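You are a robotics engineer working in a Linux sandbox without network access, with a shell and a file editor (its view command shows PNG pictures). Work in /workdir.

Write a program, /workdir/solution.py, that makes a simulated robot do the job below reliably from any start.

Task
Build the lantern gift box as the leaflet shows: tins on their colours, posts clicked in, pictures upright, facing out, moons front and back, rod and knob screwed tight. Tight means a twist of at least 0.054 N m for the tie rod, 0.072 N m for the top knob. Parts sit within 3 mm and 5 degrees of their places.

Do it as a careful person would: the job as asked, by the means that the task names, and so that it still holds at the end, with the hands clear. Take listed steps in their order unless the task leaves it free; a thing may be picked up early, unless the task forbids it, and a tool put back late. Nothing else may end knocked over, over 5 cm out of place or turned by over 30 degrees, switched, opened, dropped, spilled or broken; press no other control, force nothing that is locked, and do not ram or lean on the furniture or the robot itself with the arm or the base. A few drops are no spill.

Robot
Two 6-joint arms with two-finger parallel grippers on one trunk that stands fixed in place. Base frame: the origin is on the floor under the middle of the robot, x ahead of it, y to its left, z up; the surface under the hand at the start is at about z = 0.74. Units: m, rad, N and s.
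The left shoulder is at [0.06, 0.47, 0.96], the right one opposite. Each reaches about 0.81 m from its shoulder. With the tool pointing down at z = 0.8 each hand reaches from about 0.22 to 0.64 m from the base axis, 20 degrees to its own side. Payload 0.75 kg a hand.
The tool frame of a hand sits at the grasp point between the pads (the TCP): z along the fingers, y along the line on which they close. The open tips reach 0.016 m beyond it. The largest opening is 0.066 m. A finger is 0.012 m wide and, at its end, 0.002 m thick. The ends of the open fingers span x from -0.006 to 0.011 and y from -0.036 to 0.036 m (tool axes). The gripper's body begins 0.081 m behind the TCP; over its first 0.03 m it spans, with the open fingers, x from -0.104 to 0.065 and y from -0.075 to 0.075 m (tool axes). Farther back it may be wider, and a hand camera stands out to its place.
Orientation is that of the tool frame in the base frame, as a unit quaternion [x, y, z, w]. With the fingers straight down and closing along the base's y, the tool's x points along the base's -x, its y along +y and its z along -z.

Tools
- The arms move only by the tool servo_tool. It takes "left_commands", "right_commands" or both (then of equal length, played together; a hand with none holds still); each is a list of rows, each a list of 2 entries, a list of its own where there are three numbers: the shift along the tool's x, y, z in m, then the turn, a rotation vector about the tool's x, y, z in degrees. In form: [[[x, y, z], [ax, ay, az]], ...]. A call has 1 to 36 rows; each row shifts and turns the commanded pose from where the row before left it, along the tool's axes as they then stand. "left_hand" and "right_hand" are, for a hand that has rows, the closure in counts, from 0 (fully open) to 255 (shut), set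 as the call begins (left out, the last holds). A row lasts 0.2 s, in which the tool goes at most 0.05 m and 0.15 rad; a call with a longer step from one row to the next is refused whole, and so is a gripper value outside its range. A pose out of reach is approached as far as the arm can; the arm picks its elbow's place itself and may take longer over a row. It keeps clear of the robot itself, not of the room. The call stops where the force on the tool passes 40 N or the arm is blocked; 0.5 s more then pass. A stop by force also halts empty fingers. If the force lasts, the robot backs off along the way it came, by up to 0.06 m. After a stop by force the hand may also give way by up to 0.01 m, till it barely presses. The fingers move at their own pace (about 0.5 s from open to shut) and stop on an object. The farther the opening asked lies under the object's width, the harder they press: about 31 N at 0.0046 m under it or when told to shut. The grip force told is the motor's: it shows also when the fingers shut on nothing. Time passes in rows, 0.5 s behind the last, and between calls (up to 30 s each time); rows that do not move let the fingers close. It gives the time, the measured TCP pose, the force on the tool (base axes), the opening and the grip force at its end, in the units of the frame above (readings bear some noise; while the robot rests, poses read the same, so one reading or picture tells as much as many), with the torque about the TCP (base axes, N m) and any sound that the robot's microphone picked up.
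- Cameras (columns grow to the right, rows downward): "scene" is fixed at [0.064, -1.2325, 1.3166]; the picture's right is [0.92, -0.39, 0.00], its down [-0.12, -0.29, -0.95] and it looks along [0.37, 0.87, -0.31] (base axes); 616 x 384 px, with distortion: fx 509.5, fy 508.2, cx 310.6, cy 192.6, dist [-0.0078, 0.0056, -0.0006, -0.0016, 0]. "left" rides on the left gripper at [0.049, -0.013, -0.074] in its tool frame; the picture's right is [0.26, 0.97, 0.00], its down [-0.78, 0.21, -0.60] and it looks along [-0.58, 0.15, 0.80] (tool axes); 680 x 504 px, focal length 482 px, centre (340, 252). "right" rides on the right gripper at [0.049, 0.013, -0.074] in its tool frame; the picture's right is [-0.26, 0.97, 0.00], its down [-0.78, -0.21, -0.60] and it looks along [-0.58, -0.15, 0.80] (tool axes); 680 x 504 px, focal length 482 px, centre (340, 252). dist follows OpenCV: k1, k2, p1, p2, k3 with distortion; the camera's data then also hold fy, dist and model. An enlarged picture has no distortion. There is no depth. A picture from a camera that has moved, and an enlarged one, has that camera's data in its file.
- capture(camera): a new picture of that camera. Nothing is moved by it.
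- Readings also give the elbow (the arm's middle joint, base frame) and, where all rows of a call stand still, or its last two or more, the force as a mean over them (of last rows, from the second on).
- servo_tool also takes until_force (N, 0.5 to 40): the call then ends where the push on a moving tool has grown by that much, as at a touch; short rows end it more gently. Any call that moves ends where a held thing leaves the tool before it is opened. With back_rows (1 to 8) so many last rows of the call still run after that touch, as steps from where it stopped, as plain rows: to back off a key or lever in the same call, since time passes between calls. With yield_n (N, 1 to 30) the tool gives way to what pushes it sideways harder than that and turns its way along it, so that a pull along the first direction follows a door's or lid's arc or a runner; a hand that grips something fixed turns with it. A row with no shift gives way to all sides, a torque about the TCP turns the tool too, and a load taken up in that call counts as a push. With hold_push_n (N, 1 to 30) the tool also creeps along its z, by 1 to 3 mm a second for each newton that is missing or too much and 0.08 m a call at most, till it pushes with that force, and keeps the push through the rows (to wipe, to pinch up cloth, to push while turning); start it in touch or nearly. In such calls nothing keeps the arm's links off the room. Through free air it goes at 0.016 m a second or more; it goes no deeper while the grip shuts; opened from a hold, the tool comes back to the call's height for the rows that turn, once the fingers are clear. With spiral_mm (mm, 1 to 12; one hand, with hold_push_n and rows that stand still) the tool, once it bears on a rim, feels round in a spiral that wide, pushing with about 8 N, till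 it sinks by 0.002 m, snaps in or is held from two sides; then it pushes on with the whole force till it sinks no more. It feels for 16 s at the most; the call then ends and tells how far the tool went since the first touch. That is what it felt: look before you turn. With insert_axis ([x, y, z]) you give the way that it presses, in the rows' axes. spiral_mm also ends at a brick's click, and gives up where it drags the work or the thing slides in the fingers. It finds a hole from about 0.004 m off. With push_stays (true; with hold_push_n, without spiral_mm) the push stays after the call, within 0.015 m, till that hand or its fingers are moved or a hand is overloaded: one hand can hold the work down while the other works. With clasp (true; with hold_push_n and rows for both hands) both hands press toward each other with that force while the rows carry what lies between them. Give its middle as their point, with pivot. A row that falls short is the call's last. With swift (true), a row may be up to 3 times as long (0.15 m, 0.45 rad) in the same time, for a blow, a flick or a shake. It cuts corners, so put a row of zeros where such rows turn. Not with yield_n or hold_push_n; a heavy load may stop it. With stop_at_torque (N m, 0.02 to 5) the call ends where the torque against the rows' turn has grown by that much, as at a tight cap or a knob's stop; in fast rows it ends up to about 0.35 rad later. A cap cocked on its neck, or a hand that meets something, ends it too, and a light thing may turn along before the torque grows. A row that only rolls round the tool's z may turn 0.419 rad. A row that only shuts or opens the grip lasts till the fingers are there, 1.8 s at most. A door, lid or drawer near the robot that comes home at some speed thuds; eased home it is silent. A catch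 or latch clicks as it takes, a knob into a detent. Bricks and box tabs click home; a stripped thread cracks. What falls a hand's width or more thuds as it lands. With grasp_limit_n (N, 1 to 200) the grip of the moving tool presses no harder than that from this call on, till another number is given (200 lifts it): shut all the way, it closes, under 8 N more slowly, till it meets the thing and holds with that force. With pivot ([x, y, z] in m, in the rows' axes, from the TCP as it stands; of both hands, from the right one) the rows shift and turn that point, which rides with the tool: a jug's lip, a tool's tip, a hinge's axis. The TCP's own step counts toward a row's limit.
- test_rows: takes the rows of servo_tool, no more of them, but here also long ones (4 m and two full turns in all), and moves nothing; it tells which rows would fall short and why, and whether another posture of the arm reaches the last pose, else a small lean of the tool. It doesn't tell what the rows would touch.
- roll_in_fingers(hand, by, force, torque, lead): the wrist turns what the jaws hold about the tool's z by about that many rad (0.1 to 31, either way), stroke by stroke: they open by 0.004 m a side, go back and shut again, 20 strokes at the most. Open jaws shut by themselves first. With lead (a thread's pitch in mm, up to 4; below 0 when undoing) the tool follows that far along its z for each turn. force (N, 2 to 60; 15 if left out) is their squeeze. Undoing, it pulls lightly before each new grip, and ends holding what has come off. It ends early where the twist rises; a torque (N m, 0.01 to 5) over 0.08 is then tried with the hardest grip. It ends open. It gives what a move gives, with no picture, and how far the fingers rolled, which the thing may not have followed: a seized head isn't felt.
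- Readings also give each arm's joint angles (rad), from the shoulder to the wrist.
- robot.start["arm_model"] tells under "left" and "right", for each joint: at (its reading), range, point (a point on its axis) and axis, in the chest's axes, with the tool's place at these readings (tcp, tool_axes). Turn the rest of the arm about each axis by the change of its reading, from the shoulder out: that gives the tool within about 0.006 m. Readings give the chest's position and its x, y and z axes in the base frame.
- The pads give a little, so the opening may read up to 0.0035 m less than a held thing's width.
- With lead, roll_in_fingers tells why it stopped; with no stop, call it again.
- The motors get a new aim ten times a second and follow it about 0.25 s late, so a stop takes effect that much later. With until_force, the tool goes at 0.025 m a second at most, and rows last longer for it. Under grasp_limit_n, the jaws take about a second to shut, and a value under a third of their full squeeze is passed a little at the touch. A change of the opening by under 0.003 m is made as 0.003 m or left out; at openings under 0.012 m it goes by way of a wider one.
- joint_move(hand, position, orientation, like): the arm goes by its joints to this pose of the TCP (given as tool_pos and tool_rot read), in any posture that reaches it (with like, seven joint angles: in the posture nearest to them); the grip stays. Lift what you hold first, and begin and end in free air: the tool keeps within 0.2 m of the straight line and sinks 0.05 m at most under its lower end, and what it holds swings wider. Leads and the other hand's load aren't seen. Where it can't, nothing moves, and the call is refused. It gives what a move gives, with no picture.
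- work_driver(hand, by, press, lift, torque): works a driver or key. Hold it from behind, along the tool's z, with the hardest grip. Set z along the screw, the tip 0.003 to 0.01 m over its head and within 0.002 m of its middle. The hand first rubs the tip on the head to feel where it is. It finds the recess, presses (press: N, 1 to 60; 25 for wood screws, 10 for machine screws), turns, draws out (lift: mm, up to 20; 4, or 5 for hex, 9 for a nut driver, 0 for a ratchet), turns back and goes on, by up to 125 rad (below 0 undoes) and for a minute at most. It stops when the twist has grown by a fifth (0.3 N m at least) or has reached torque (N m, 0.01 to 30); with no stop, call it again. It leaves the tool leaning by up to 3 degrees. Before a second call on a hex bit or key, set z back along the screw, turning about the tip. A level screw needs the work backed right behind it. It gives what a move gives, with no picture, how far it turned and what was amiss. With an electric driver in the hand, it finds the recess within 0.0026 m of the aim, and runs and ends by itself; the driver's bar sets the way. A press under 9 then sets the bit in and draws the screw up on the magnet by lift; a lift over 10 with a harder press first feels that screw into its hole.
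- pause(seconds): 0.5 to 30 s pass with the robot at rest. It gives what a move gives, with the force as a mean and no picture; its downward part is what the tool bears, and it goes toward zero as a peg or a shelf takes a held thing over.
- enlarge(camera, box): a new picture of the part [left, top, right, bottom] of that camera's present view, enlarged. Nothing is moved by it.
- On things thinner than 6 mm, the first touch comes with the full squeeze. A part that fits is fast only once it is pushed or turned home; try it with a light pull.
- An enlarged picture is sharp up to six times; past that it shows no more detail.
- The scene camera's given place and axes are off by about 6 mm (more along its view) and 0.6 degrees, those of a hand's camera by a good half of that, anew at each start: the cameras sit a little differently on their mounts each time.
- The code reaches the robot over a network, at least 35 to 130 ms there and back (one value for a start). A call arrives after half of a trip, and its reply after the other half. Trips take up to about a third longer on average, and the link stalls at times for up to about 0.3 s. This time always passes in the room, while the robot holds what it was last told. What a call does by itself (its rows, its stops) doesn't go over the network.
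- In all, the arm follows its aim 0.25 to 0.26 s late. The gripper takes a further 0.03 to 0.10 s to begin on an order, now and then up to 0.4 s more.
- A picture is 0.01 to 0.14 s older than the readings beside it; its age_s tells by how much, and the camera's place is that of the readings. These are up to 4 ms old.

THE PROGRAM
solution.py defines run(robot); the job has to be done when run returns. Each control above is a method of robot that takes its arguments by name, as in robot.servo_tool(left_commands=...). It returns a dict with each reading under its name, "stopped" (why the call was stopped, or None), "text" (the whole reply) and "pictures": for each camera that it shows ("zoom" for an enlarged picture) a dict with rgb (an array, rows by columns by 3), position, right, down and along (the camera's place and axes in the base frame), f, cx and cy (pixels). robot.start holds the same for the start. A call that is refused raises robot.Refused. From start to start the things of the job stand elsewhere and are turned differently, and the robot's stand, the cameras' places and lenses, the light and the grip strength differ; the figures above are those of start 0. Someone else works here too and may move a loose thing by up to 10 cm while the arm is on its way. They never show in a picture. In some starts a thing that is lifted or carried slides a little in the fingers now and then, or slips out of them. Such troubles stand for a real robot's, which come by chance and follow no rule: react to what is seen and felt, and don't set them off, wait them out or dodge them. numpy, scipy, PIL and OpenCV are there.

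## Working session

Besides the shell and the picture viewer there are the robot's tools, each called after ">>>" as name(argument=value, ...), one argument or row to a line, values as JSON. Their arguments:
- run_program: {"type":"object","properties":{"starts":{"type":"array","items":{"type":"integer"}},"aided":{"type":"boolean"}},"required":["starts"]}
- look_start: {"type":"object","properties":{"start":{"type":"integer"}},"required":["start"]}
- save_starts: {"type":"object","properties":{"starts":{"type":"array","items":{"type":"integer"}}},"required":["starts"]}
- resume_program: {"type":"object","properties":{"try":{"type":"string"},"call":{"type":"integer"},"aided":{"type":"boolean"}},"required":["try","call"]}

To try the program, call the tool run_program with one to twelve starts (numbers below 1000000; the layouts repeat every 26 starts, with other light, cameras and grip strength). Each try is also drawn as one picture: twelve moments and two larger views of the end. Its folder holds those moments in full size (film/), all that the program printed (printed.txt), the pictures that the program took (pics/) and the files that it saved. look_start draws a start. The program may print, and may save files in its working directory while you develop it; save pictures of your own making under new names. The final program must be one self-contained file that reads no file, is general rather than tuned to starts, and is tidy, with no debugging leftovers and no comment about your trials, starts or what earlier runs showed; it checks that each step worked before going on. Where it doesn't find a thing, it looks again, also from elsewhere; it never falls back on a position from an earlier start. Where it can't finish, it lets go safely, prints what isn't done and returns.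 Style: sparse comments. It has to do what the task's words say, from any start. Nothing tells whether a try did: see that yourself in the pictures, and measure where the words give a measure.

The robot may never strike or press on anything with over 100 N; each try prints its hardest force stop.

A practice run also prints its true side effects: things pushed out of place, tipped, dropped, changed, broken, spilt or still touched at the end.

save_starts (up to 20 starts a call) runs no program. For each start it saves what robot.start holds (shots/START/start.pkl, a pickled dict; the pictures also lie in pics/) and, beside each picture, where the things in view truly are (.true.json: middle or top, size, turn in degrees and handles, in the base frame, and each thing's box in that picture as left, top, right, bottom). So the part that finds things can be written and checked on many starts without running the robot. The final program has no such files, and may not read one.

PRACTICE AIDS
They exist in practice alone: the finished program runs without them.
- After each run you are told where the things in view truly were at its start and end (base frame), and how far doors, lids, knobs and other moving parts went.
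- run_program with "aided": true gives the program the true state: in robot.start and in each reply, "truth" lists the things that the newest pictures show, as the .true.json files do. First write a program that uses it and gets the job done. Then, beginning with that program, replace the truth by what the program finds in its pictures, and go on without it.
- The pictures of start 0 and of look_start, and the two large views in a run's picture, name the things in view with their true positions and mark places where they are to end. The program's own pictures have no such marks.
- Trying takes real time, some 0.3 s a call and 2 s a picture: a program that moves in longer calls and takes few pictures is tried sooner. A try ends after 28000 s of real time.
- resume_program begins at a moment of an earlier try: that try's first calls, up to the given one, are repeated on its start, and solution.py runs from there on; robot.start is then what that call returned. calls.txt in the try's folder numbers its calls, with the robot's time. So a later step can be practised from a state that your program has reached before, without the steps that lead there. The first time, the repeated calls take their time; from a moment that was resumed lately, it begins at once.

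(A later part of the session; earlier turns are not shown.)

```bash
cd /workdir && sed -n 283,492p src/g_job.py
```

```text
            raise Trouble(f"the {part.name} doesn't show in the fingers")
        if self.has_slid(part):
            raise Trouble(f"the {part.name} has slid in the fingers")

    def regrip(self, arm, part):
        """Stands the part on the table, where the loosened fingers keep it upright while they go over to its grip."""
        held, G, opening = inv(part.T), part.grip, part.width + 0.011
        spots = [level(x, y, TABLE, yaw * DEG) for x, y in SPOTS for yaw in range(-180, 180, 30)] if arm is self.left else [part.origin]
        spot = max(spots, key=lambda S: self.ease_of(arm, [shifted(S, EZ * 0.035) @ held] + [S @ blend(held, G, s) for s in (0, 0.5, 1)], opening=opening)
                   + self.room_for(part, S, 0.02) / MM + self.whim())
        note("   spot", spot[:3, 3], yaw_of(spot) / DEG)  #dbg
        self.travel(arm, arm.solve(shifted(spot, EZ * 0.035) @ held, np.zeros(6)))
        arm.grip(0.0, 10)
        arm.move(shifted(spot, -EZ * 0.001) @ held, 0.005, still=2)
        note("   stood", untwist(inv(spot) @ part.pose) / spread(1, 1), arm.force)  #dbg
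        spot = level(*part.place[:2], spot[2, 3], yaw_of(part.pose))
        arm.ease()
        if part.name in ("post", "rod"):
            arm.grip(0.0, 4)
        else:
            arm.grip(opening)
        arm.move(spot @ G, 0.01, still=2)
        arm.settle(spot @ G, within=(1.5, 1.5, 2), tries=3)
        part.T = self.shut_on(arm, spot, G)
        arm.grip(0.0)
        arm.lift(0.03)

    def put_down(self, arm, part, place):
        T = shifted(place, EZ * -0.001) @ inv(part.T)
        self.travel(arm, arm.solve(shifted(T, EZ * 0.035), np.zeros(6)))
        arm.settle(shifted(T, EZ * 0.025), T[:3, 3], tries=2)
        arm.move(T, 0.005, still=2)
        arm.settle(T, place[:3, 3], (3, 3, 1.5), 2)
        arm.ease()
        part.parent, part.T, arm.load = None, place, None
        arm.grip(part.width + 0.025)
        arm.lift(0.05)

    def release(self, arm, part, opening, lift):
        T = arm.pose
        arm.ease()
        arm.load = None
        part.parent, part.T = self.base, part.goal
        arm.grip(opening)
        arm.lift(lift, T)
        if not self.seated(arm.mate, part):
            raise Missing(part, "isn't in its place")

    def observe(self, arm, points, poses, stay=True):
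        """Puts the other hand's camera where it sees the points and stays out of the way of these poses."""
        closing = np.arctan2(poses[0][1, 1], poses[0][0, 1]) / DEG
        azimuths = sorted(range(20, 170, 10), key=lambda a: abs(wrap(arm.sign * a - closing, 180)) + 0.6 * abs(a - 90))
        ghosts = [body for T in poses for body in arm.ghost(arm.solve(T, np.zeros(6)))]
        if arm.mate.opening < 0.05:
            arm.mate.grip(0.066)
        waiting = arm.q
        self.travel(arm.mate, self.viewpoint(arm.mate, points, arm.sign * np.array(azimuths), (0.27, 0.32, 0.38), (15, 25, 5),
                                             (arm.load,), ghosts, stay and not self.stray), still=4)
        if np.abs(arm.q - waiting).max() > 0.05:
            self.travel(arm, waiting, make_way=False)

    def ease_of(self, arm, poses, ignore=(), opening=None):
        """Room and comfort of the arm at these poses; higher is better."""
        joints = [arm.chain.solve(T, 0.0, 0.98) for T in poses]
        if any(q is None for q in joints):
            return -np.inf
        return min(self.gap(arm, q, [*ignore, *arm.mate.bodies], opening, 0.01, False) / MM
                   - abs(q[3]) - 3 * arm.chain.stretch(T) - 4 * max(0, 0.7 - q[4]) - 20 * max(0, abs(q[5]) - 2.4) for q, T in zip(joints, poses))

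    def lead_in(self, arm, part, depth, toes, lean, dip):
        """Dips a leaning part's lowest corner into its hole, draws it against the wall, and rights it there."""
        mouth = max((Mouth(arm, part, self.base, toe, depth) for toe in toes),
                    key=lambda m: self.ease_of(arm, [m.tool(-4.5, 0, 32, 0, lean), m.tool(0, 0, 0, 0, lean)], [self.base])
                    + self.whim())
        note("   lean toward", mouth.pose[:3, 0])  #dbg
        hole = apply(self.base.pose @ part.goal, EZ * depth * MM)
        points = [hole + EZ * z + 0.008 * np.array([a, b, 0]) for a, b in CORNERS for z in (0.002, 0.025, 0.05)]
        self.travel(arm, arm.solve(mouth.tool(-4.5, 0, 32, 0, lean), np.zeros(6)))
        self.observe(arm, points, [mouth.tool(5, 0, -3, 0, lean), mouth.tool(0, 0, -depth), arm.pose])
        aside = 0.0
        for attempt in range(4):
            self.mind(arm, part)
            mouth.hover(-4.5, 0, 5, 0, lean)
            mouth.push(-4.5, 0, -dip, 0, lean)
            mouth.push(0, 0, -dip - 0.5, 0, lean, wait=False)
            for push in (1.2, 2.2, 3.2):
                if mouth.push(0, 0, -dip - 0.5, 0, lean, force=(push, 0, -1.5))[0] > -1.5:
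                    break
            if norm(mouth.state[:2]) < 7:
                mouth.push(0, 0, -dip - 1, 0, 0.7 * lean, force=(1.5, 0, -3.5), wait=False)
                mouth.push(0, aside, -dip - 2, force=(1.5, 0, -3.5), wait=False)
                for sway in ((0, -2), (2, 0), (-2, 0), (0, 2), (0, -3.5)):
                    state = mouth.push(0, aside, -8, *sway, force=(0.8, 0, -3))
                    if norm(state[:2]) > 10:
                        break
                    if state[2] < -5:
                        return mouth
                    aside = np.clip(aside - 0.25 * state[1], -4, 4)
            mouth.withdraw(20)
        raise Trouble(f"the {part.name} doesn't go in")

    def place_tin(self, i):
        arm, tin = self.left, self.tins[i]
        if tin.parent is self.base:
            return
        grips = [(tilt - 2 * depth, frame(EZ * (TIN_HEIGHT - depth) * MM, aim(heading * DEG, tilt * DEG)))
                 for heading in (-60, -30, 0, 30) for tilt in (5, 15, 25) for depth in (12, 22)]
        places = [self.base.pose @ level(*self.wells[i], k * np.pi / 4) for k in range(8)]
        self.hold(arm, tin, [(*grip, place) for grip in grips for place in places], 0.056, (0.04, 0.1), 0.05)
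        mouth = self.lead_in(arm, tin, WELL_DEPTH, [rot(EZ * k * np.pi / 4) @ (20, 0, 0) for k in range(8)], 10, 4)
        mouth.push(0, 0, -WELL_DEPTH, force=(0, 0, -2))
        self.watch(arm, tin)
        note("   seen", mouth.state)  #dbg
        if norm(mouth.state[:2]) > 3.5 or mouth.state[2] > 3 - WELL_DEPTH:
            raise Trouble("a tin doesn't sink into its well")
        self.release(arm, tin, 0.05, 0.06)

    def place_post(self, i):
        arm, post = self.left, self.posts[i]
        if post.parent is not self.base:
            sockets = [np.array(corner) * MM for corner in square(SOCKET, DECK - TENON)]
            socket = max((p for p in sockets if all(norm(other.T[:3, 3] - p) > 0.01 for other in self.posts[:i])),
                         key=lambda p: apply(self.base.pose, p) @ [0.2, 1, 0])
            grips = [(tilt + h / 3, frame(EZ * h * MM, aim(heading * DEG, tilt * DEG)))
                     for heading in (-90, 0, 90) for tilt in (0, 5, 12, 20, 28) for h in (90, 110, 125)]
            places = [self.base.pose @ level(*socket, k * np.pi / 2) for k in range(4)]
            self.hold(arm, post, [(*grip, place) for grip in grips for place in places], 0.034, (0.045, 0.08))
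            mouth = self.lead_in(arm, post, TENON, square(5.9, 0), 15, 2.4)
            arm.snapped = False
            for force in (8, 13, 18, 23, 28):
                if mouth.push(0, 0, -TENON, force=(0, 0, -force))[2] < -TENON - 4 or arm.snapped:
                    break
            note("   snapped", arm.snapped, force, mouth.state)  #dbg
            post.fast = arm.snapped
            if not post.fast:
                self.watch(arm, post)
                if norm(mouth.state[:2]) > 3 or mouth.state[2] > -7:
                    raise Trouble("a post doesn't sink into its socket")
            self.release(arm, post, 0.034, 0.17 - post.grip[2, 3])
        if not post.fast:
            self.press_home(arm, post)

    def press_home(self, arm, post):
        """Presses on a post's top with the shut fingers till it clicks."""
        top, R = apply(post.pose, EZ * POST_HEIGHT * MM), (post.pose @ post.grip)[:3, :3]
        T = frame(top - R @ FINGERTIP, R)
        self.travel(arm, arm.solve(shifted(T, EZ * 0.02), np.zeros(6)))
        arm.grip(0.0)
        arm.settle(shifted(T, EZ * 0.008), top + EZ * 0.008, (1, 1, 3), 4)
        arm.snapped = False
        arm.follow(arm.line(T, 0.003), touching=True)
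        for force in (8, 14, 20, 26, 32):
            if arm.snapped or arm.follow([arm.solve(T) + arm.strain(-force * EZ, top)], touching=True):
                break
        note("   pressed", arm.snapped, force, arm.force, untwist(inv(T) @ arm.pose) / spread(1, 1))  #dbg
        arm.ease()
        arm.lift(0.025)
        post.fast = arm.snapped
        if not post.fast:
            raise Trouble("a post doesn't click")

    def seek(self, mouth):
        """Rubs a held nut over the end of its screw till it drops on."""
        arm, part = mouth.arm, mouth.part
        for attempt in range(6):
            self.mind(arm, part)
            mouth.hover(0, 0, 3)
            mouth.push(0, 0, 0, wait=False)
            depth = mouth.push(0, 0, -0.5, force=(0, 0, -2))[2]
            for n, x in enumerate((0, 0.8, 1.6, 0, -0.8, -1.6)):
                if depth > -1.3:
                    depth = mouth.push(x, 2.5 * (-1) ** n, -1, force=(0, 0.7 * (-1) ** n, -2), step=1.5)[2]
            mouth.push(0, 0, -2.5, force=(0, 0, -5 if depth < -1.3 else -2))
            self.mind(arm, part, 0.007)
            note("   seen", mouth.state)  #dbg
            if -6 < mouth.state[2] < -1.8 and norm(mouth.state[:2]) < 2.5:
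                part.parent, part.T, arm.load = self.base, part.goal, None
                return
            mouth.withdraw(8)
        raise Trouble(f"the {part.name} doesn't find its thread")

    def screw(self, arm, part, free_run, tight, squeeze=200):
        """Screws a part down; near its seat in short strokes, since slipping fingers soon wander off it."""
        height, twists = (part.pose @ part.grip)[2, 3] + 0.006, []

        def centre(within):
            arm.settle(frame((*self.base.place[:2], height), aim(yaw_of(arm.pose @ frame(R=aim(0).T)))), within=(within, within, 4), tries=3)
        while len(twists) < 32:
            turn, before = min(2.7 - arm.wound, max(0.45, free_run - part.turned)), arm.wound
            if turn > 0.5:
                if arm.roll(turn, turn / (2 * np.pi) * MM, 0.2, stop_at_torque=0.04):
                    free_run = min(free_run, part.turned + 6)
                else:
                    part.drags.append(arm.torque[2])
            else:
                arm.roll(turn, 0.0, 0.06)
                twists.append(arm.torque[2] - np.median(part.drags or [0.1]))
            part.turned += arm.wound - before
            note("   turned", round(part.turned, 2), arm.torque[2], arm.opening, np.array(twists[-1:]))  #dbg
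            arm.grip(part.width + 0.02)
            if len(twists) > 3 and np.mean(twists[-4:]) > 0.8 * tight and sorted(twists)[-2] > 1.3 * tight:
                break
            if arm.wound > 2.1:
                centre(3)
                arm.roll(-2.7 - arm.wound)
            centre(1.3)
            arm.grip(0.0, squeeze)
            if arm.opening < 0.4 * part.width:
                raise Missing(part, "isn't between the fingers")
            arm.follow([arm.q + arm.strain(-4 * EZ, arm.pose[:3, 3])], touching=True, still=0)
```

```bash
cd /workdir && cat src/d_arm.py src/h_run.py
```

```text
# ---------------------------------------------------------------- arms

JOINTS = [0, 1, 3, 4, 5, 6]
FRICTION = np.array([5.5, 11, 5.5, 2, 2, 4]) * 1e-3  # how far each joint trails its command (rad)
STIFFNESS = np.array([110, 270, 240, 20, 37, 10])  # N m / rad
STILL = [[0.0, 0.0, 0.0], [0.0, 0.0, 0.0]]


class Chain:
    """Kinematics of one arm, with the elbow up and the wrist bent down."""

    def __init__(self, start, side):
        model = start["arm_model"][side]
        chest = frame(start["chest position"], np.array(start["chest axes"]).T)
        self.home, self.limits = np.array(model["at"])[JOINTS], np.array(model["range"])[JOINTS]
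        self.points = apply(chest, np.array(model["point"])[JOINTS])
        self.axes = unit(np.array(model["axis"])[JOINTS] @ chest[:3, :3].T)
        self.tool = chest @ frame(model["tcp"], Rotation.from_matrix(np.array(model["tool_axes"]).T).as_matrix())
        self.shoulder, self.elbow, self.wrist = self.points[[1, 2, 4]]
        self.back = apply(inv(self.tool), self.wrist)
        self.lengths = norm(self.elbow - self.shoulder), norm(self.wrist - self.elbow)
        self.sense = np.sign(self.axes[5] @ self.tool[:3, 2])

    def walk(self, q):
        """The tool's pose and each joint's point and axis."""
        R, t, points, axes = np.eye(3), np.zeros(3), [], []
        for p, a, d in zip(self.points, self.axes, q - self.home):
            points.append(R @ p + t)
            axes.append(R @ a)
            R = R @ rot(a * d)
            t = points[-1] - R @ p
        return frame(t, R) @ self.tool, np.array(points), np.array(axes)

    def pose(self, q):
        return self.walk(q)[0]

    def jacobian(self, q, at):
        _, points, axes = self.walk(q)
        return np.c_[np.cross(axes, at - points), axes].T

    def strain(self, q, force, at=None):
        """How far the joints' commands must lie beyond them to push with a force."""
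        return self.jacobian(q, self.pose(q)[:3, 3] if at is None else at)[:3].T @ force / STIFFNESS

    def stretch(self, T):
        return norm(apply(T, self.back) - self.shoulder) / sum(self.lengths)

    def solve(self, T, roll=0.0, most=0.985):
        """The joint angles for a tool pose, with the last one near roll; None if out of reach."""
        if self.stretch(T) > most:
            return None
        a, (l1, l2), d = self.axes, self.lengths, np.zeros(6)
        now, goal = self.wrist - self.shoulder, apply(T, self.back) - self.shoulder
        bend = [np.arccos(np.clip((v @ v - l1 ** 2 - l2 ** 2) / (2 * l1 * l2), -1, 1)) for v in (now, goal)]
        d[0], d[2] = turn_about(a[0], now, goal), bend[1] - bend[0]
        bent = self.elbow - self.shoulder + rot(a[2] * d[2]) @ (self.wrist - self.elbow)
        d[1] = turn_about(a[1], bent, rot(-a[0] * d[0]) @ goal)
        rest = (rot(a[0] * d[0]) @ rot(a[1] * (d[1] + d[2]))).T @ T[:3, :3] @ self.tool[:3, :3].T
        d[4] = angle(a[3], rest @ a[5]) - angle(a[3], a[5])
        d[3] = turn_about(a[3], rot(a[4] * d[4]) @ a[5], rest @ a[5])
        d[5] = turn_about(a[5], a[4], rot(-a[4] * d[4]) @ rot(-a[3] * d[3]) @ rest @ a[4])
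        q = self.home + d
        q[5] = roll + wrap(q[5] - roll)
        spare = min(np.min(q - self.limits[:, 0]), np.min(self.limits[:, 1] - q), q[4] - 0.03, 2.17 - abs(q[3]))
        return q if spare > (0.17 if most < 0.99 else 0.1) else None


def pose_of(picture):
    axes = np.c_[picture["right"], picture["down"], picture["along"]]
    return frame(picture["position"], Rotation.from_matrix(axes).as_matrix())


class Arm:
    """An arm as it truly stands: its readings, put right by the joint offsets that the pictures show."""

    def __init__(self, robot, side):
        self.robot, self.side, self.chain = robot, side, Chain(robot.start, side)
        self.sign = 1 if side == "left" else -1
        self.offsets, self.sag = np.zeros(6), np.zeros(6)
        self.load = self.mate = self.aimed = None
        self.snapped = False
        self.hand = Body(side + " hand")
        self.links = [Body(side + " link", link_shape()) for _ in range(2)]
        self.read(robot.start)
        self.command = self.reading.copy()
        self.mount = inv(self.chain.pose(self.reading)) @ pose_of(robot.start["pictures"][side])
        self.camera = Body(side + " camera", camera_shape(), self.mount, self.hand)
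        self.bodies = [self.hand, self.camera] + self.links

    def read(self, reply):
        def get(name):
            return np.array(reply[f"{self.side}_{name}"], float)
        told = frame(get("tool_pos"), Rotation.from_quat(get("tool_rot")).as_matrix())
        q = get("joint angles")[JOINTS]
        T, sigma = self.chain.pose(q), spread(0.25, 0.08)
        J = self.chain.jacobian(q, T[:3, 3]) / sigma[:, None]
        miss = np.r_[told[:3, 3] - T[:3, 3], rotvec(told @ inv(T))] / sigma
        self.reading = q + np.linalg.solve(J.T @ J + np.eye(6) / 0.0006 ** 2, J.T @ miss)
        self.force = get("mean force" if self.side + "_mean force" in reply else "wrist_force")
        self.opening, self.torque = float(get("opening")), get("torque")
        self.hand.shape = hand_shape(round(self.opening / MM))
        self.update()

    def update(self):
        self.q = self.reading + self.offsets
        self.hand.T, points, axes = self.chain.walk(self.q)
        for link, T in zip(self.links, self.link_poses(points, axes)):
            link.T = T

    @staticmethod
    def link_poses(points, axes):
        along = unit([points[2] - points[1], points[4] - points[2]])
        return [frame(p, np.c_[np.cross(axes[1], z), axes[1], z]) for p, z in zip(points[1:3], along)]

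    def ghost(self, q):
        """The arm's bodies as they would stand at other joint angles."""
        T, points, axes = self.chain.walk(q)
        return [Body("ghost", b.shape, P) for b, P in zip(self.bodies, [T, T @ self.camera.T] + self.link_poses(points, axes))]

    @property
    def pose(self):
        return self.chain.pose(self.q)

    @property
    def wound(self):
        """How far the hand is rolled clockwise from the middle of its range."""
        return self.chain.sense * self.reading[5]

    def heading(self, point):
        """The direction from the shoulder to a point, in degrees."""
        return turn_about(EZ, EX, point - self.chain.shoulder) / DEG

    def solve(self, T, near=None):
        q = self.chain.solve(T, (self.q if near is None else near)[5], 0.996)
        if q is None:
            raise Trouble(f"the {self.side} arm can't reach there")
        return q

    def sweep(self, poses, roll=0.0, most=0.97):
        """Joint angles for as many of these poses as the arm reaches in one go."""
        path = []
        for T in poses:
            q = self.chain.solve(T, path[-1][5] if path else roll, most)
            if q is None:
                break
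            path.append(q)
        return path

    def call(self, tool, **arguments):
        SPENT[0] -= time.time()  #dbg
        try:
            self.reply = getattr(self.robot, tool)(**arguments)
        except self.robot.Refused as refusal:
            raise Trouble(f"the robot refused a move ({refusal})") from None
        SPENT[0] += time.time()  #dbg
        self.read(self.reply)
        self.mate.read(self.reply)
        self.snapped |= "snap" in self.reply["text"]
        trace(self, tool, arguments, self.reply)  #dbg
        for arm in (self, self.mate):
            if arm.load is not None and (arm.opening < 0.4 * arm.load.width or f"({arm.side} hand): the held thing left" in self.reply["text"]):
                part, arm.load, self.aimed = arm.load, None, None
                part.attach(None)
                self.rebase()
                raise Missing(part, "slipped from the fingers")
        return self.reply

    def rebase(self):
        """After a stop the command lies at the measured pose, where the arm's weight bears on its friction."""
        self.command, self.sag = self.reading.copy(), -FRICTION * [0, 1, 1, 0, 0, 0]

    def send(self, rows, **options):
        for i in range(0, len(rows), 36):
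            reply = self.call("servo_tool", **{self.side + "_commands": rows[i:i + 36]}, **options)
            if reply["stopped"] or ("out of reach" in reply["text"] and "short by 0.0 m and 0.0" not in reply["text"]):
                self.rebase()
                return reply["stopped"] or "out of reach"
        return None

    def follow(self, path, still=1, pace=1.0, extra=0.0, boldness=1.0, touching=False, **options):
        """Goes along a joint path, the commands running ahead by what friction makes each joint trail.

        When touching, the path goes on from the last one's end, however far the arm was held back from that.
        """
        rows, command = [], self.command + extra
        last, slack = self.q, np.clip((self.command - self.reading - self.sag) / FRICTION, -1, 1)
        if touching and self.aimed is not None:
            last, slack = self.aimed
        T, travel = self.chain.pose(self.command), np.zeros(6)
        for q in path:
            step = np.where(np.abs(q - last) > 0.0009, q - last, 0)
            edge = np.where(step == 0, slack, np.sign(step) * np.maximum(boldness, np.sign(step) * slack))
            command = command + step + (edge - slack) * FRICTION
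            last, slack, travel = last + step, edge, travel + np.abs(step)
            goal = self.chain.pose(command)
            rows += rows_between(T, goal, pace)
            T = goal
        stopped = self.send(rows + [STILL] * still, **options)
        self.aimed = (last, slack) if touching and not stopped else None
        if self.aimed is not None:
            self.command = command
        elif not stopped:
            slack = np.where(travel > 0.03, slack, np.clip(slack + (last - self.q) / FRICTION, -1, 1))
            self.command = self.reading + np.clip(command - self.reading, -0.06, 0.06)
            self.sag = self.command - self.reading - slack * FRICTION
        return stopped

    def ease(self):
        """Stops pushing: the command comes back to where the arm stands."""
        command = self.reading + self.sag
        if not self.send(rows_between(self.chain.pose(self.command), self.chain.pose(command), 0.1) + [STILL]):
            self.command = command
        self.aimed = None

    def strain(self, force, at=None):
        return self.chain.strain(self.q, force, at)

    def line(self, T, step=0.02):
        """The joint path that takes the tool straight to a pose."""
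        start = self.pose
        change = untwist(inv(start) @ T)
        n = int(max(norm(change[:3]) / step, norm(change[3:]) / (step * 5))) + 1
        path = [self.q]
        for k in range(n):
            path.append(self.solve(blend(start, T, (k + 1) / n), path[-1]))
        return path[1:]

    def move(self, T, step=0.02, **options):
        return self.follow(self.line(T, step), **options)

    def lift(self, height, start=None, step=0.01, still=0):
        """Goes straight up from a pose, as far as the arm reaches."""
        start = self.pose if start is None else start
        heights = np.linspace(0, height, int(height / step) + 2)[1:]
        self.follow(self.sweep([shifted(start, EZ * h) for h in heights], self.q[5], 0.996), still=max(still, 1))

    def settle(self, T, at=None, within=(1.0, 1.0, 1.5), tries=6):
        """Corrects the pose till the point `at` of the goal is met within so many mm."""
        at = T[:3, 3] if at is None else at
        goal, extra = self.solve(T), 0.0
        for n in range(tries + 1):
            miss = apply(self.pose @ inv(T), at) - at
            if n == tries or (norm(miss / MM / within) < 1 and norm(rotvec(self.pose @ inv(T))) < 1.0 * DEG):
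                note("      settle", n, miss / MM, rotvec(self.pose @ inv(T)) / DEG)  #dbg
                return miss
            before = self.q
            if self.follow([goal], still=2, extra=extra, boldness=0.8):
                raise Trouble(f"the {self.side} arm met something")
            stuck = (np.abs(goal - self.q) > 0.002) & (np.abs(self.q - before) < 0.001)
            extra = stuck * np.sign(goal - self.q) * FRICTION * 0.3

    def drag(self, path):
        """Pulls something along a joint path, and then a little harder each time till it has caught up."""
        end, lead, stopped = self.chain.pose(path[-1]), np.zeros(3), self.follow(path, still=2, touching=True)
        for _ in range(8):
            lag = (end - self.pose)[:3, 3] * [1, 1, 0]
            note("dragged", stopped, self.force, (end - self.pose)[:3, 3] / MM, rotvec(end @ inv(self.pose)) / DEG)  #dbg
            if stopped or norm(lag) < 0.0035:
                return
            lead += unit(lag) * min(norm(lag), 0.005)
            stopped = self.follow([self.solve(shifted(end, lead))], still=2, touching=True)

    def roll(self, turn, drop=0.0, pace=0.35, **options):
        """Rolls the hand about its fingers, clockwise as seen from the wrist."""
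        n = int(abs(turn) / pace) + 1
        goal = self.solve(self.chain.pose(self.command) @ frame(EZ * drop, rot(EZ * turn)), self.command + self.chain.sense * turn)
        stopped = self.send([[[0.0, 0.0, drop / n], [0.0, 0.0, turn / n / DEG]]] * n, **options)
        if not stopped:
            self.command = goal
        self.aimed = None
        return stopped

    def grip(self, opening, force=200):
        counts = int(np.clip(255 * (1 - opening / 0.066), 0, 255))
        self.send([STILL] * (3 if force == 200 else 6), grasp_limit_n=force, **{self.side + "_hand": counts})

    def capture(self, keep=False):
        """A view that rides on the hand or, to be kept, stays where it was taken."""
        CALLS[0] += 1  #dbg
        SPENT[1] -= time.time()  #dbg
        picture = self.robot.capture(camera=self.side)["pictures"][self.side]
        SPENT[1] += time.time()  #dbg
        hand, camera = self.ghost(self.q)[:2]
        return View(picture, camera, [hand]) if keep else View(picture, self.camera)


def rows_between(A, B, pace=1.0):
    change = untwist(inv(A) @ B)
    n = int(max(norm(change[:3]) / 0.045, norm(change[3:]) / 0.14) / pace) + 1
    poses = [blend(A, B, k / n) for k in range(n + 1)]
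    steps = [untwist(inv(a) @ b) for a, b in zip(poses, poses[1:])]
    return [[step[:3].tolist(), (step[3:] / DEG).tolist()] for step in steps]


class Calibration:
    """Joint offsets, camera mounts and landmark poses from the places where the cameras saw the landmarks."""

    def __init__(self, arms):
        self.arms, self.sightings, self.marks = arms, [], {}
        self.mounts = {arm: (arm.camera.T.copy(), np.diag(spread((3.5, 3.5, 5), 0.35) ** 2)) for arm in arms}

    def add(self, arm, body, covariance):
        mark = self.marks.setdefault(body, Body(body.name, T=body.pose.copy()))
        self.sightings.append((arm, arm.reading.copy(), mark, inv(body.pose) @ arm.camera.pose, covariance))

    def knows(self, arm):
        return any(sighting[0] is arm for sighting in self.sightings)

    def count(self, arm, body):
        return sum(sighting[0] is arm and sighting[2] is self.marks.get(body) for sighting in self.sightings)

    def forget(self, body):
        """What was seen of the body still counts, but says nothing of where it is from now on."""
        self.marks.pop(body, None)

    def solve(self):
        marks = list(dict.fromkeys(s[2] for s in self.sightings))
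        size = 24 + 6 * len(marks)
        for _ in range(5):
            H, g, misses = np.zeros((size, size)), np.zeros(size), []

            def term(miss, covariance, blocks, robust=False):
                J, W = np.zeros((6, size)), np.linalg.inv(covariance)
                for i, block in blocks:
                    J[:, i:i + 6] = block
                W = W / (1 + robust * miss @ W @ miss / 20)
                H[:] += J.T @ W @ J
                g[:] -= J.T @ W @ miss
            for k, arm in enumerate(self.arms):
                mount, covariance = self.mounts[arm]
                term(arm.offsets, np.diag(np.array([1.2, 1, 1, 2.5, 2.5, 3]) * DEG) ** 2, [(12 * k, np.eye(6))])
                term(untwist(inv(mount) @ arm.camera.T), covariance, [(12 * k + 6, np.eye(6))])
            for k, mark in enumerate(marks):
                flat = level(*mark.place[:2], TABLE + FEET * (mark.name == "base"), yaw_of(mark.T))
                term(untwist(inv(flat) @ mark.T), np.diag(spread((500, 500, 1), (0.1, 0.1, 90)) ** 2), [(24 + 6 * k, np.eye(6))])
            for arm, reading, mark, seen, covariance in self.sightings:
                q = reading + arm.offsets
                camera = arm.chain.pose(q) @ arm.camera.T
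                J = np.kron(np.eye(2), camera[:3, :3].T) @ arm.chain.jacobian(q, camera[:3, 3])
                noise = covariance + J @ J.T * 0.0006 ** 2 + np.diag(spread(0.15, 0.02) ** 2)
                miss, i = untwist(inv(mark.T @ seen) @ camera), 12 * self.arms.index(arm)
                term(miss, noise, [(i, J), (i + 6, np.eye(6)), (24 + 6 * marks.index(mark), -adjoint(inv(seen)))], _ > 1)
                misses.append(miss @ np.linalg.solve(noise, miss))  #dbg
            steps = np.linalg.solve(H, g).reshape(-1, 6)
            for k, arm in enumerate(self.arms):
                arm.offsets = arm.offsets + steps[2 * k]
                arm.camera.T = arm.camera.T @ twist(steps[2 * k + 1])
            for mark, step in zip(marks, steps[4:]):
                mark.T = mark.T @ twist(step)
        self.misses = np.array(misses)  #dbg
        for arm in self.arms:
            arm.update()
        for body, mark in self.marks.items():
            body.T = mark.T.copy()
class Lantern(Job):
    done = 0

    def steps(self):
        step = functools.partial
        return [("finding the rack", self.survey_rack), ("finding the base", self.survey_base),
                ("finding the roofs", step(self.find_roofs, self.roofs)), ("the base", self.place_base),
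                *[(f"the {colour} tin", step(self.place_tin, i)) for i, colour in enumerate(COLOURS)],
                *[(f"post {i + 1}", step(self.place_post, i)) for i in range(4)],
                ("the tie rod", self.place_rod),
                *[(f"panel {n + 1}", step(self.place_panel, i)) for n, i in enumerate((1, 0, 3, 2))],
                ("the large roof", step(self.place_roof, self.roofs[0], LARGE_ROOF, 130)),
                ("the small roof", step(self.place_roof, self.roofs[1], SMALL_ROOF, 174)),
                ("the top knob", self.place_knob), ("putting the rack back", self.return_rack)]

    def recover(self):
        """Gets the hands clear and finds what has gone astray."""
        for arm in self.arms:
            arm.ease()
            if arm.load is None and arm.opening < 0.05:
                arm.grip(arm.opening + 0.016)
            self.back_off(arm)
        while self.astray:
            body = self.astray[-1]
            if body in (self.base, self.rack):
                self.relocate(body)
            else:
                self.find_part(body)
            self.astray.remove(body)

    def persist(self, step):
        """Tries a step till it works, looking from other places each time; gives the last trouble if it never does."""
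        self.stray, self.astray, last = 0.0, [], None
        for attempt in range(10):
            try:
                if attempt:
                    self.stray = self.dice.uniform(-18, 18) if attempt > 1 else 0.0
                    self.recover()
                if self.done > 3:
                    self.place_base(0.018)
                step()
                return None
            except Exception as trouble:
                last = trouble
                note("RETRY", trouble if isinstance(trouble, Trouble) else "CRASH " + repr(trouble), [f"{f.name}:{f.lineno}" for f in __import__("traceback").extract_tb(trouble.__traceback__)][1:])  #dbg
                if isinstance(trouble, Missing) and trouble.body not in self.astray:
                    self.astray.append(trouble.body)
        return last

    def let_go(self, arm):
        """Puts what the hand holds back where it came from, and clears the hand."""
        self.astray = []
        self.recover()
        if arm.load is not None:
            part = arm.load
            self.put_down(arm, part, part.origin)
            self.recover()
        self.rest(arm)

    def build(self):
        steps = self.steps()
        while self.done < len(steps):
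            note("STEP", self.done, steps[self.done][0])  #dbg
            trouble = self.persist(steps[self.done][1])
            if trouble:
                print(f"Stopped because {trouble}. Not done: {', '.join(name for name, _ in steps[self.done:])}.")
                break
            self.done += 1
            save(self, f"step{self.done}")  #dbg
        for arm in self.arms:
            try:
                self.let_go(arm)
            except Exception as trouble:
                print(f"The {arm.side} hand isn't parked because {trouble}.")


def run(robot):
    Lantern(robot).build()
```

```bash
cd /workdir && cat src/e_cell.py
```

```text
# ---------------------------------------------------------------- moving about and looking

class Cell:
    """Both arms and the things around them."""

    def __init__(self, robot):
        self.left, self.right = self.arms = Arm(robot, "left"), Arm(robot, "right")
        self.left.mate, self.right.mate = self.right, self.left
        self.calibration = Calibration(self.arms)
        self.room = Body("room", room_shape())
        self.things = []
        self.dice, self.stray = np.random.default_rng(0), 0.0

    @property
    def scene(self):
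        return [self.room] + self.things + self.left.bodies + self.right.bodies

    def gap(self, arm, q, ignore=(), opening=None, limit=0.03, load=True, ghosts=()):
        """How near the arm, at these joint angles, and its load come to anything else."""
        T, points, axes = arm.chain.walk(q)
        hand = arm.hand.shape if opening is None else hand_shape(round(opening / MM))
        clouds = [apply(T, hand.skin), apply(T @ arm.camera.T, arm.camera.shape.skin)]
        if load and arm.load is not None:
            clouds.append(apply(T @ arm.load.T, arm.load.shape.skin))
        clouds += [apply(pose, link.shape.skin[::3]) for pose, link in zip(arm.link_poses(points, axes), arm.links)]
        others = [b for b in [*self.things, self.room, *arm.mate.bodies, *ghosts] if b is not arm.load and b not in ignore]
        poses = [b.pose for b in others]
        middles = np.array([apply(pose, b.shape.ball[0]) for b, pose in zip(others, poses)])
        radii = np.array([b.shape.ball[1] for b in others])
        for P in clouds:
            lo, hi = P.min(0), P.max(0)
            limit = min(limit, lo[2] - TABLE)
            apart = np.linalg.norm(np.maximum(0, np.maximum(lo - middles, middles - hi)), axis=1) - radii
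            for i in np.flatnonzero(apart < limit + 0.02):
                more = 0.015 if others[i] in arm.mate.bodies or others[i] in ghosts else 0.0
                limit = others[i].shape.gap(apply(inv(poses[i]), P), limit + more) - more
        return limit

    def room_for(self, body, pose, limit):
        """How near a body would come to other things at this pose."""
        return min(other.shape.gap(apply(inv(other.pose) @ pose, body.shape.skin), limit)
                   for other in self.things + [self.room] if not other.rides_on(body))

    def whim(self):
        """Breaks near ties another way each time that a step is tried again."""
        return 0.15 * self.stray * self.dice.uniform()

    def route(self, arm, goal, margin=0.022):
        """A joint path to the goal that keeps clear of everything."""
        start = arm.q
        ends = [(arm.chain.pose(q)[:3, 3], self.gap(arm, q)) for q in (start, goal)]
        if min(self.gap(arm, goal, self.things), 0.01) < min(self.gap(arm, goal, self.things + arm.mate.bodies), 0.01):
            return None

        def leg(a, b):
            n = int(np.abs((b - a) * [0.6, 0.6, 0.5, 0.3, 0.3, 0.14]).sum() / 0.03) + 1
            return [a + (b - a) * (k + 1) / n for k in range(n)]

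        @functools.lru_cache(None)
        def free(a, b):
            path = leg(np.array(a), np.array(b))
            for q in path[1::2] + path[::2]:
                p = arm.chain.pose(q)[:3, 3]
                need = min([margin] + [gap - 0.3 * abs(gap) - 0.001 + 0.15 * norm((p - end) * [1, 1, 0.2]) for end, gap in ends])
                if self.gap(arm, q, limit=margin + 1e-6) < need:
                    return False
            return True

        def raised(q, height, aside=(0, 0, 0)):
            T = shifted(arm.chain.pose(q), EZ * height + aside)
            inward = unit((arm.chain.shoulder - T[:3, 3]) * [1, 1, 0])
            upright = frame(T[:3, 3], swing(T[:3, 2], -EZ) @ T[:3, :3])
            for back, righted in itertools.product(np.arange(0, 0.2, 0.01), (0, 0.5, 1) if arm.chain.stretch(T) < 0.9 else (0,)):
                found = arm.chain.solve(shifted(blend(T, upright, righted), inward * back), q[5])
                if found is not None:
                    return found
            return q

        def ways():
            yield []
            heights = (0, 0.05, 0.1, 0.16, 0.23)
            for a, b in sorted(itertools.product(heights, heights), key=sum)[1:]:
                yield [raised(q, h) for q, h in ((start, a), (goal, b)) if h]
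            for n in range(240):
                (a, b, c), asides = self.dice.choice(heights, 3), self.dice.normal(0, 0.09, (3, 3)) * [1, 1, 0]
                middle = raised(start + self.dice.uniform() * (goal - start), c, asides[2])
                yield [raised(start, a, asides[0] * a * n / 30), middle, raised(goal, b, asides[1] * b * n / 30)]

        for vias in ways():
            stops = [start] + vias + [goal]
            if all(free(tuple(a), tuple(b)) for a, b in zip(stops, stops[1:])):
                return list(zip(stops, stops[1:]))
        return None

    def back_off(self, arm):
        """Lifts the hand, and what it holds, straight up till it is clear."""
        path = [arm.q]
        while len(path) < 22 and self.gap(arm, path[-1], arm.mate.bodies) < 0.011:
            q = arm.chain.solve(shifted(arm.pose, EZ * 0.01 * len(path)), arm.q[5], 0.99)
            if q is None:
                break
            path.append(q)
        if len(path) > 1:
            arm.follow(path[1:], still=2)

    def rest(self, arm):
        goal = arm.solve(frame((0.3, 0.4 * arm.sign, 1.08), aim(-0.2 * arm.sign)), np.zeros(6))
        if np.abs(goal - arm.q).max() > 0.08:
            self.travel(arm, goal, 0, False)

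    def travel(self, arm, goal, still=3, make_way=True):
        if goal is arm.q:
            return
        legs, path = self.route(arm, goal), []
        if legs is None and make_way:
            self.rest(arm.mate)
            legs = self.route(arm, goal) or self.route(arm, goal, 0.012)
        if legs is None:
            raise Trouble(f"no free way for the {arm.side} arm")
        for a, b in legs:
            poses = [arm.chain.pose(a + (b - a) * s) for s in np.linspace(0, 1, 7)]
            n = int(6 * max(np.linalg.norm(untwist(inv(A) @ B).reshape(2, 3) / [[0.04], [0.125]], axis=1).max()
                            for A, B in zip(poses, poses[1:]))) + 1
            path += [a + (b - a) * (k + 1) / n for k in range(n)] + [b]
        if arm.follow(path, still=still):
            raise Trouble(f"the {arm.side} arm met something on its way")

    def viewpoint(self, arm, points, azimuths, distances=(0.27,), tilts=(10, 0, 25, 40), hidden=(), ghosts=(), stay=False):
        """Joint angles from which the arm's camera sees most of the points, for the first azimuths that serve."""
        points = np.reshape(points, (-1, 3))
        hand = Body("hand", arm.hand.shape)
        lens = View({"rgb": np.zeros((504, 680, 3), np.uint8), "f": 482.0, "cx": 340.0, "cy": 252.0}, Body("lens", None, arm.camera.T, hand))
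        blockers = [b for b in [hand, self.room, *self.things, *arm.mate.bodies] if b not in hidden and b is not arm.load]
        options = [(0.0, arm.q)] if stay and norm(arm.camera.place - points.mean(0)) < max(distances) else []
        for (i, azimuth), (j, distance), (k, tilt) in itertools.product(*map(enumerate, (azimuths, distances, tilts))):
            R = aim((azimuth + self.stray) * DEG, tilt * DEG)
            q = arm.chain.solve(frame(points.mean(0) - R @ apply(arm.camera.T, EZ * distance), R), 0.0, 0.97)
            if q is not None:
                options.append((0.05 + 0.15 * i / len(azimuths) + 0.04 * j + 0.01 * k, q))
        best = (-np.inf, None)
        for cost, q in sorted(options, key=lambda o: o[0]):
            if 1 - cost > best[0]:
                hand.T = arm.chain.pose(q)
                score = (lens.clear(points, blockers, margin=0.002) & lens.inside(lens.project(points), 35)).mean() - cost
                if score > best[0] and self.gap(arm, q, ghosts=ghosts) >= 0.022:
                    best = (score, q)
        if best[1] is None:
            raise NoView(f"the {arm.side} hand finds no place to look from")
        note("   viewpoint", round(best[0], 2), best[1] is arm.q, (arm.chain.pose(best[1]) @ arm.camera.T)[:3, 2:].T)  #dbg
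        return best[1]

    def candidates(self, views, body, scene, stances, region, step, count=3):
        """The poses within a region where the pictures' colours suit the body, and what stands in it, best."""
        parts = [part for part in self.family(body) if part is not body] + [body]
        marks = [(colour, apply(inv(body.pose) @ part.pose, P), weight) for part in parts for colour, P, weight in part.shape.marks]
        if not marks:
            return
        (x0, x1), (y0, y1) = region
        places = np.array(list(itertools.product(np.arange(x0, x1, step), np.arange(y0, y1, step), [0.0])))
        others = [other for other in scene if other not in parts]
        score = sum(view.scan(marks, others, stances, places, TABLE + 0.03) for view in views) / len(views)
        for other in others:
            if other in self.things:
                score[:, other.shape.distances(apply(inv(other.pose), places + EZ * (TABLE + 0.02))) < 0.4 * body.shape.ball[1]] = -1
        for _ in range(count):
            k, i = np.unravel_index(score.argmax(), score.shape)
            note("   candidate", body.name, round(score[k, i], 2), places[i] + stances[k][:3, 3], round(yaw_of(stances[k]) / DEG))  #dbg
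            if score[k, i] < 0.15:
                return
            yield shifted(stances[k], places[i])
            score[:, np.linalg.norm(places - places[i], axis=1) < 3 * step] = -1

    def sift(self, views, part, colour, scene, count=4):
        """Scores and poses of a part, in any posture, where the pictures show its colour within its outline and not around it."""
        dice, middle, (P, weight) = self.dice, part.shape.core, part.shape.probes
        corners = np.vstack([hull.points for hull in part.shape.hulls]) - middle
        frees = [view.unhidden([body for body in scene if body is not part], TABLE + 0.036) for view in views]

        def floor(R):
            return TABLE - (R[:, 2] @ corners.T).min(1)

        def rate(R, p, blur):
            points, height = P @ R.transpose(0, 2, 1) + p[:, None], p[:, 2] - floor(R)
            votes = [view.sample(view.project(points), free * view.vote(colour, blur)) @ weight for view, free in zip(views, frees)]
            return np.mean(votes, 0) - 20 * np.maximum(-height, 0) - 4 * np.maximum(height - 0.032, 0)
        seeds = []
        for view, free in zip(views, frees):
            chance = np.maximum(free * view.vote(colour), 1e-9).ravel().astype(float)
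            rows, columns = np.unravel_index(dice.choice(len(chance), 6000, p=chance / chance.sum()), free.shape)
            R = Rotation.from_euler("ZY", np.c_[dice.uniform(0, 360, 6000), dice.uniform(-30, 200, 6000).clip(0, 90)], True).as_matrix()
            seeds.append((R, view.onto(np.c_[columns, rows], (floor(R) + dice.choice([0, 0.029], 6000))[:, None])))
        R, p = (np.concatenate(x) for x in zip(*seeds))
        best = np.argsort(-rate(R, p, 6))[:200]
        for scale in np.geomspace(12, 1.5, 14):
            R, p = np.repeat(R[best], 30, 0), np.repeat(p[best], 30, 0)
            step = dice.normal(0, spread(scale, scale), (len(p), 6)) * (dice.random((len(p), 6)) < 0.4) * (np.arange(len(p)) % 30 > 0)[:, None]
            R, p = R @ Rotation.from_rotvec(step[:, 3:]).as_matrix(), p + (R @ step[:, :3, None])[..., 0]
            score = rate(R, p, max(2, scale / 2))
            best = score.reshape(-1, 30).argmax(1) + np.arange(0, len(p), 30)
        found = []
        for i in best[np.argsort(-score[best])]:
            T = frame(p[i] - R[i] @ middle, R[i])
            if score[i] > 0.08 and len(found) < count and all(norm(p[i] - apply(other, middle)) > 0.02 for _, other in found):
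                found.append((score[i], T))
        return found

    def align(self, view, body, targets, scene, reach):
        """Turns a body about the camera so that the targets' edges lie roughly on the picture's."""
        rolls = np.arange(-6, 7, 1.5) * DEG if reach > 45 else (0.0,)
        shift, roll = view.slide(targets, scene, reach, rolls)
        turn = rot(np.array([-shift[1], shift[0], 0]) / view.f) @ rot(EZ * roll)
        camera = view.camera.pose
        body.T = rigid(body.T @ inv(body.pose) @ camera @ frame(R=turn) @ inv(camera) @ body.pose)

    def sight(self, arm, view, body, targets, reach=15, least=0.5, hidden=()):
        """Measures a landmark from the camera and hands that to the calibration."""
        before, scene = body.T.copy(), [other for other in self.scene if other not in hidden]
        self.align(view, body, targets, scene, reach)
        loose = Loose(body, 20, 5, inv(body.pose) @ arm.camera.pose)
        fit = Fit([view], targets, [loose], scene, (12, 8, 5, 3, 2))
        hits, share = fit.support()
        good = hits > 60 and share > least
        note("   sight", arm.side, body.name, hits, round(share, 2), untwist(inv(before) @ body.T) / spread(1, 1))  #dbg
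        snap(view, targets, scene, "sight")  #dbg
        moved = norm(body.place - before[:3, 3]) > (np.inf, 0.03, 0.008)[min(self.calibration.count(arm, body), 2)]
        if good and not moved:
            self.calibration.add(arm, body, fit.covariance(body))
        body.T = before
        if good and moved:
            raise Missing(body)
        return good

    def measure_mount(self, arm, views):
        """Finds the camera's place on the hand from where the open fingers show."""
        before, starts = arm.camera.T, []
        for depth in np.arange(-0.012, 0.013, 0.004):
            arm.camera.T = arm.mount @ frame(EZ * depth)
            shift = np.median([view.slide([arm.hand], [], 60)[0] for view in views], 0)
            starts.append(arm.camera.T @ frame(np.r_[-shift / views[0].f * (0.1 - depth), 0]))
        loose = Loose(arm.camera, (3.5, 3.5, 5), 0.35)
        fit = best_fit(views, [arm.hand], [loose], [], starts, (8, 5, 3, 2, 1.5), 3)
        note("   mount", arm.side, untwist(inv(arm.mount) @ arm.camera.T) / spread(1, 1), fit.support(), fit.fits)  #dbg
        if fit.support()[1] > 0.8:
            self.calibration.mounts[arm] = arm.camera.T.copy(), fit.covariance(arm.camera) + np.diag(spread(0.3, 0.1) ** 2)
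        else:
            arm.camera.T = before

    def look(self, arm, points, azimuths, distances, tilts=(10, 0, 25, 40), hidden=(), keep=False):
        self.travel(arm, self.viewpoint(arm, points, azimuths, distances, tilts, hidden), still=4)
        return arm.capture(keep)

    def choose(self, arm, part, options, opening, lift, release=None, good=0.007):
        """Of the options (cost, tool pose on the part, place for the part), the cheapest that the arm reaches with room to spare."""
        known = {}

        def hover(pose):
            """Around a lying part the fingertips may come right down to the table."""
            return 0.006 if pose[2, 2] < 0.5 else 0.0

        def check(T, low, height, opening, ignore=()):
            key = T.tobytes()
            if key not in known:
                poses = [arm.chain.solve(shifted(T, EZ * h), 0.0, 0.98) for h in (low, height)]
                known[key] = None
                if all(q is not None for q in poses):
                    strain = 8 * abs(poses[0][3]) + 5 * abs(poses[0][5]) + 500 * max(0, arm.chain.stretch(shifted(T, EZ * height)) - 0.95)
                    known[key] = strain, functools.cache(lambda: min(self.gap(arm, q, [*ignore, *arm.mate.bodies], opening, good, load=False)
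                                                                     for q in (poses[0], (3 * poses[0] + poses[1]) / 4)))
            return known[key]

        ranked = []
        for cost, G, place in options:
            pick = check(part.pose @ G, hover(part.pose), lift[0], opening)
            put = pick and (place is None and (0.0, lambda: good) or check(place @ G, hover(place), lift[1], release or opening, (part,)))
            if put:
                ranked.append((cost + pick[0] + put[0], pick[1], put[1], G, place))
        best = (np.inf, None)
        for cost, pick, put, G, place in sorted(ranked, key=lambda o: o[0]):
            if cost >= best[0]:
                break
            if cost + 10000 * (good - pick()) < best[0]:
                room = min(pick(), put())
                cost += 10000 * (good - room) + 1000 * (room < 0.001)
                if room > 0.001 - 0.0003 * abs(self.stray) and cost < best[0]:
                    best = (cost, (G, place))
                    chosen = (round(cost), round(room / MM, 1), len(ranked))  #dbg
        if best[1] is None:
            raise NoGrip(f"no way to take the {part.name}")
        note("   choose", part.name, chosen, "pick z", (part.pose @ best[1][0])[:3, 2], "at", best[1][0][:3, 3] / MM)  #dbg
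        return best[1]

    def family(self, body, but=()):
        return [other for other in self.things if other.rides_on(body) and other.name not in but]

    def watch(self, arm, part, floor=0.0):
        """Fits a held part and the box to both hands' pictures, also on the guess that either has slid; gives how well the part fits."""
        views, base, scene = [arm.mate.capture(), arm.capture()], self.base, self.scene
        self.calibration.forget(base)
        base.T = level(*base.place, yaw_of(base.T))
        box, before = self.family(base, ("tin", "panel")), (part.T, base.T)
        in_hand = Loose(part, (4, 0.8, 4), (1.2, 4, 0.8), inv(part.T) @ frame(EZ * 0.008))
        on_table = [Loose(base, (3, 3, 1), (0.2, 0.2, 2)), Loose(arm.mate.hand, 1, 0.2)]
        best_fit(views, box, on_table, scene, [base.T] + on_table[0].guesses(views, box, scene, (14, 14, 0), (0, 0, 7), 7))
        starts = [part.T] + in_hand.guesses(views, [part], scene, (7, 0, 7), (0, 6, 0), 6, 2)
        part.T = shifted(part.T, arm.pose[2, :3] * -0.008)
        starts += in_hand.guesses(views, [part], scene, (16, 0, 16), (0, 20, 0), 10, 3)
        lowest = (base.pose @ part.goal)[2, 3] + floor - 0.003
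        best_fit(views, [part], [in_hand], scene, starts, possible=lambda: part.place[2] > lowest)
        fit = Fit(views, [part] + box, [in_hand] + on_table, scene, (5, 3, 2))
        box_share, part_share = fit.support(box)[1], fit.support([part])[1]
        self.stats = [fit.support([part], v) for v in views], fit.support([part]), fit.support(box), best_fit.fits  #dbg
        note("   watch", part.name, [(h, round(s, 2)) for b in ([part], box) for v in views for h, s in [fit.support(b, v)]], best_fit.fits, untwist(before[0] @ inv(part.T)) / spread(1, 1), untwist(inv(before[1]) @ self.base.T) / spread(1, 1))  #dbg
        for view in views: snap(view, [part] + box, self.scene, "watch")  #dbg
        arm.mate.update()
        if box_share < 0.3:
            part.T, base.T = before
            raise Missing(base)
        return part_share
```

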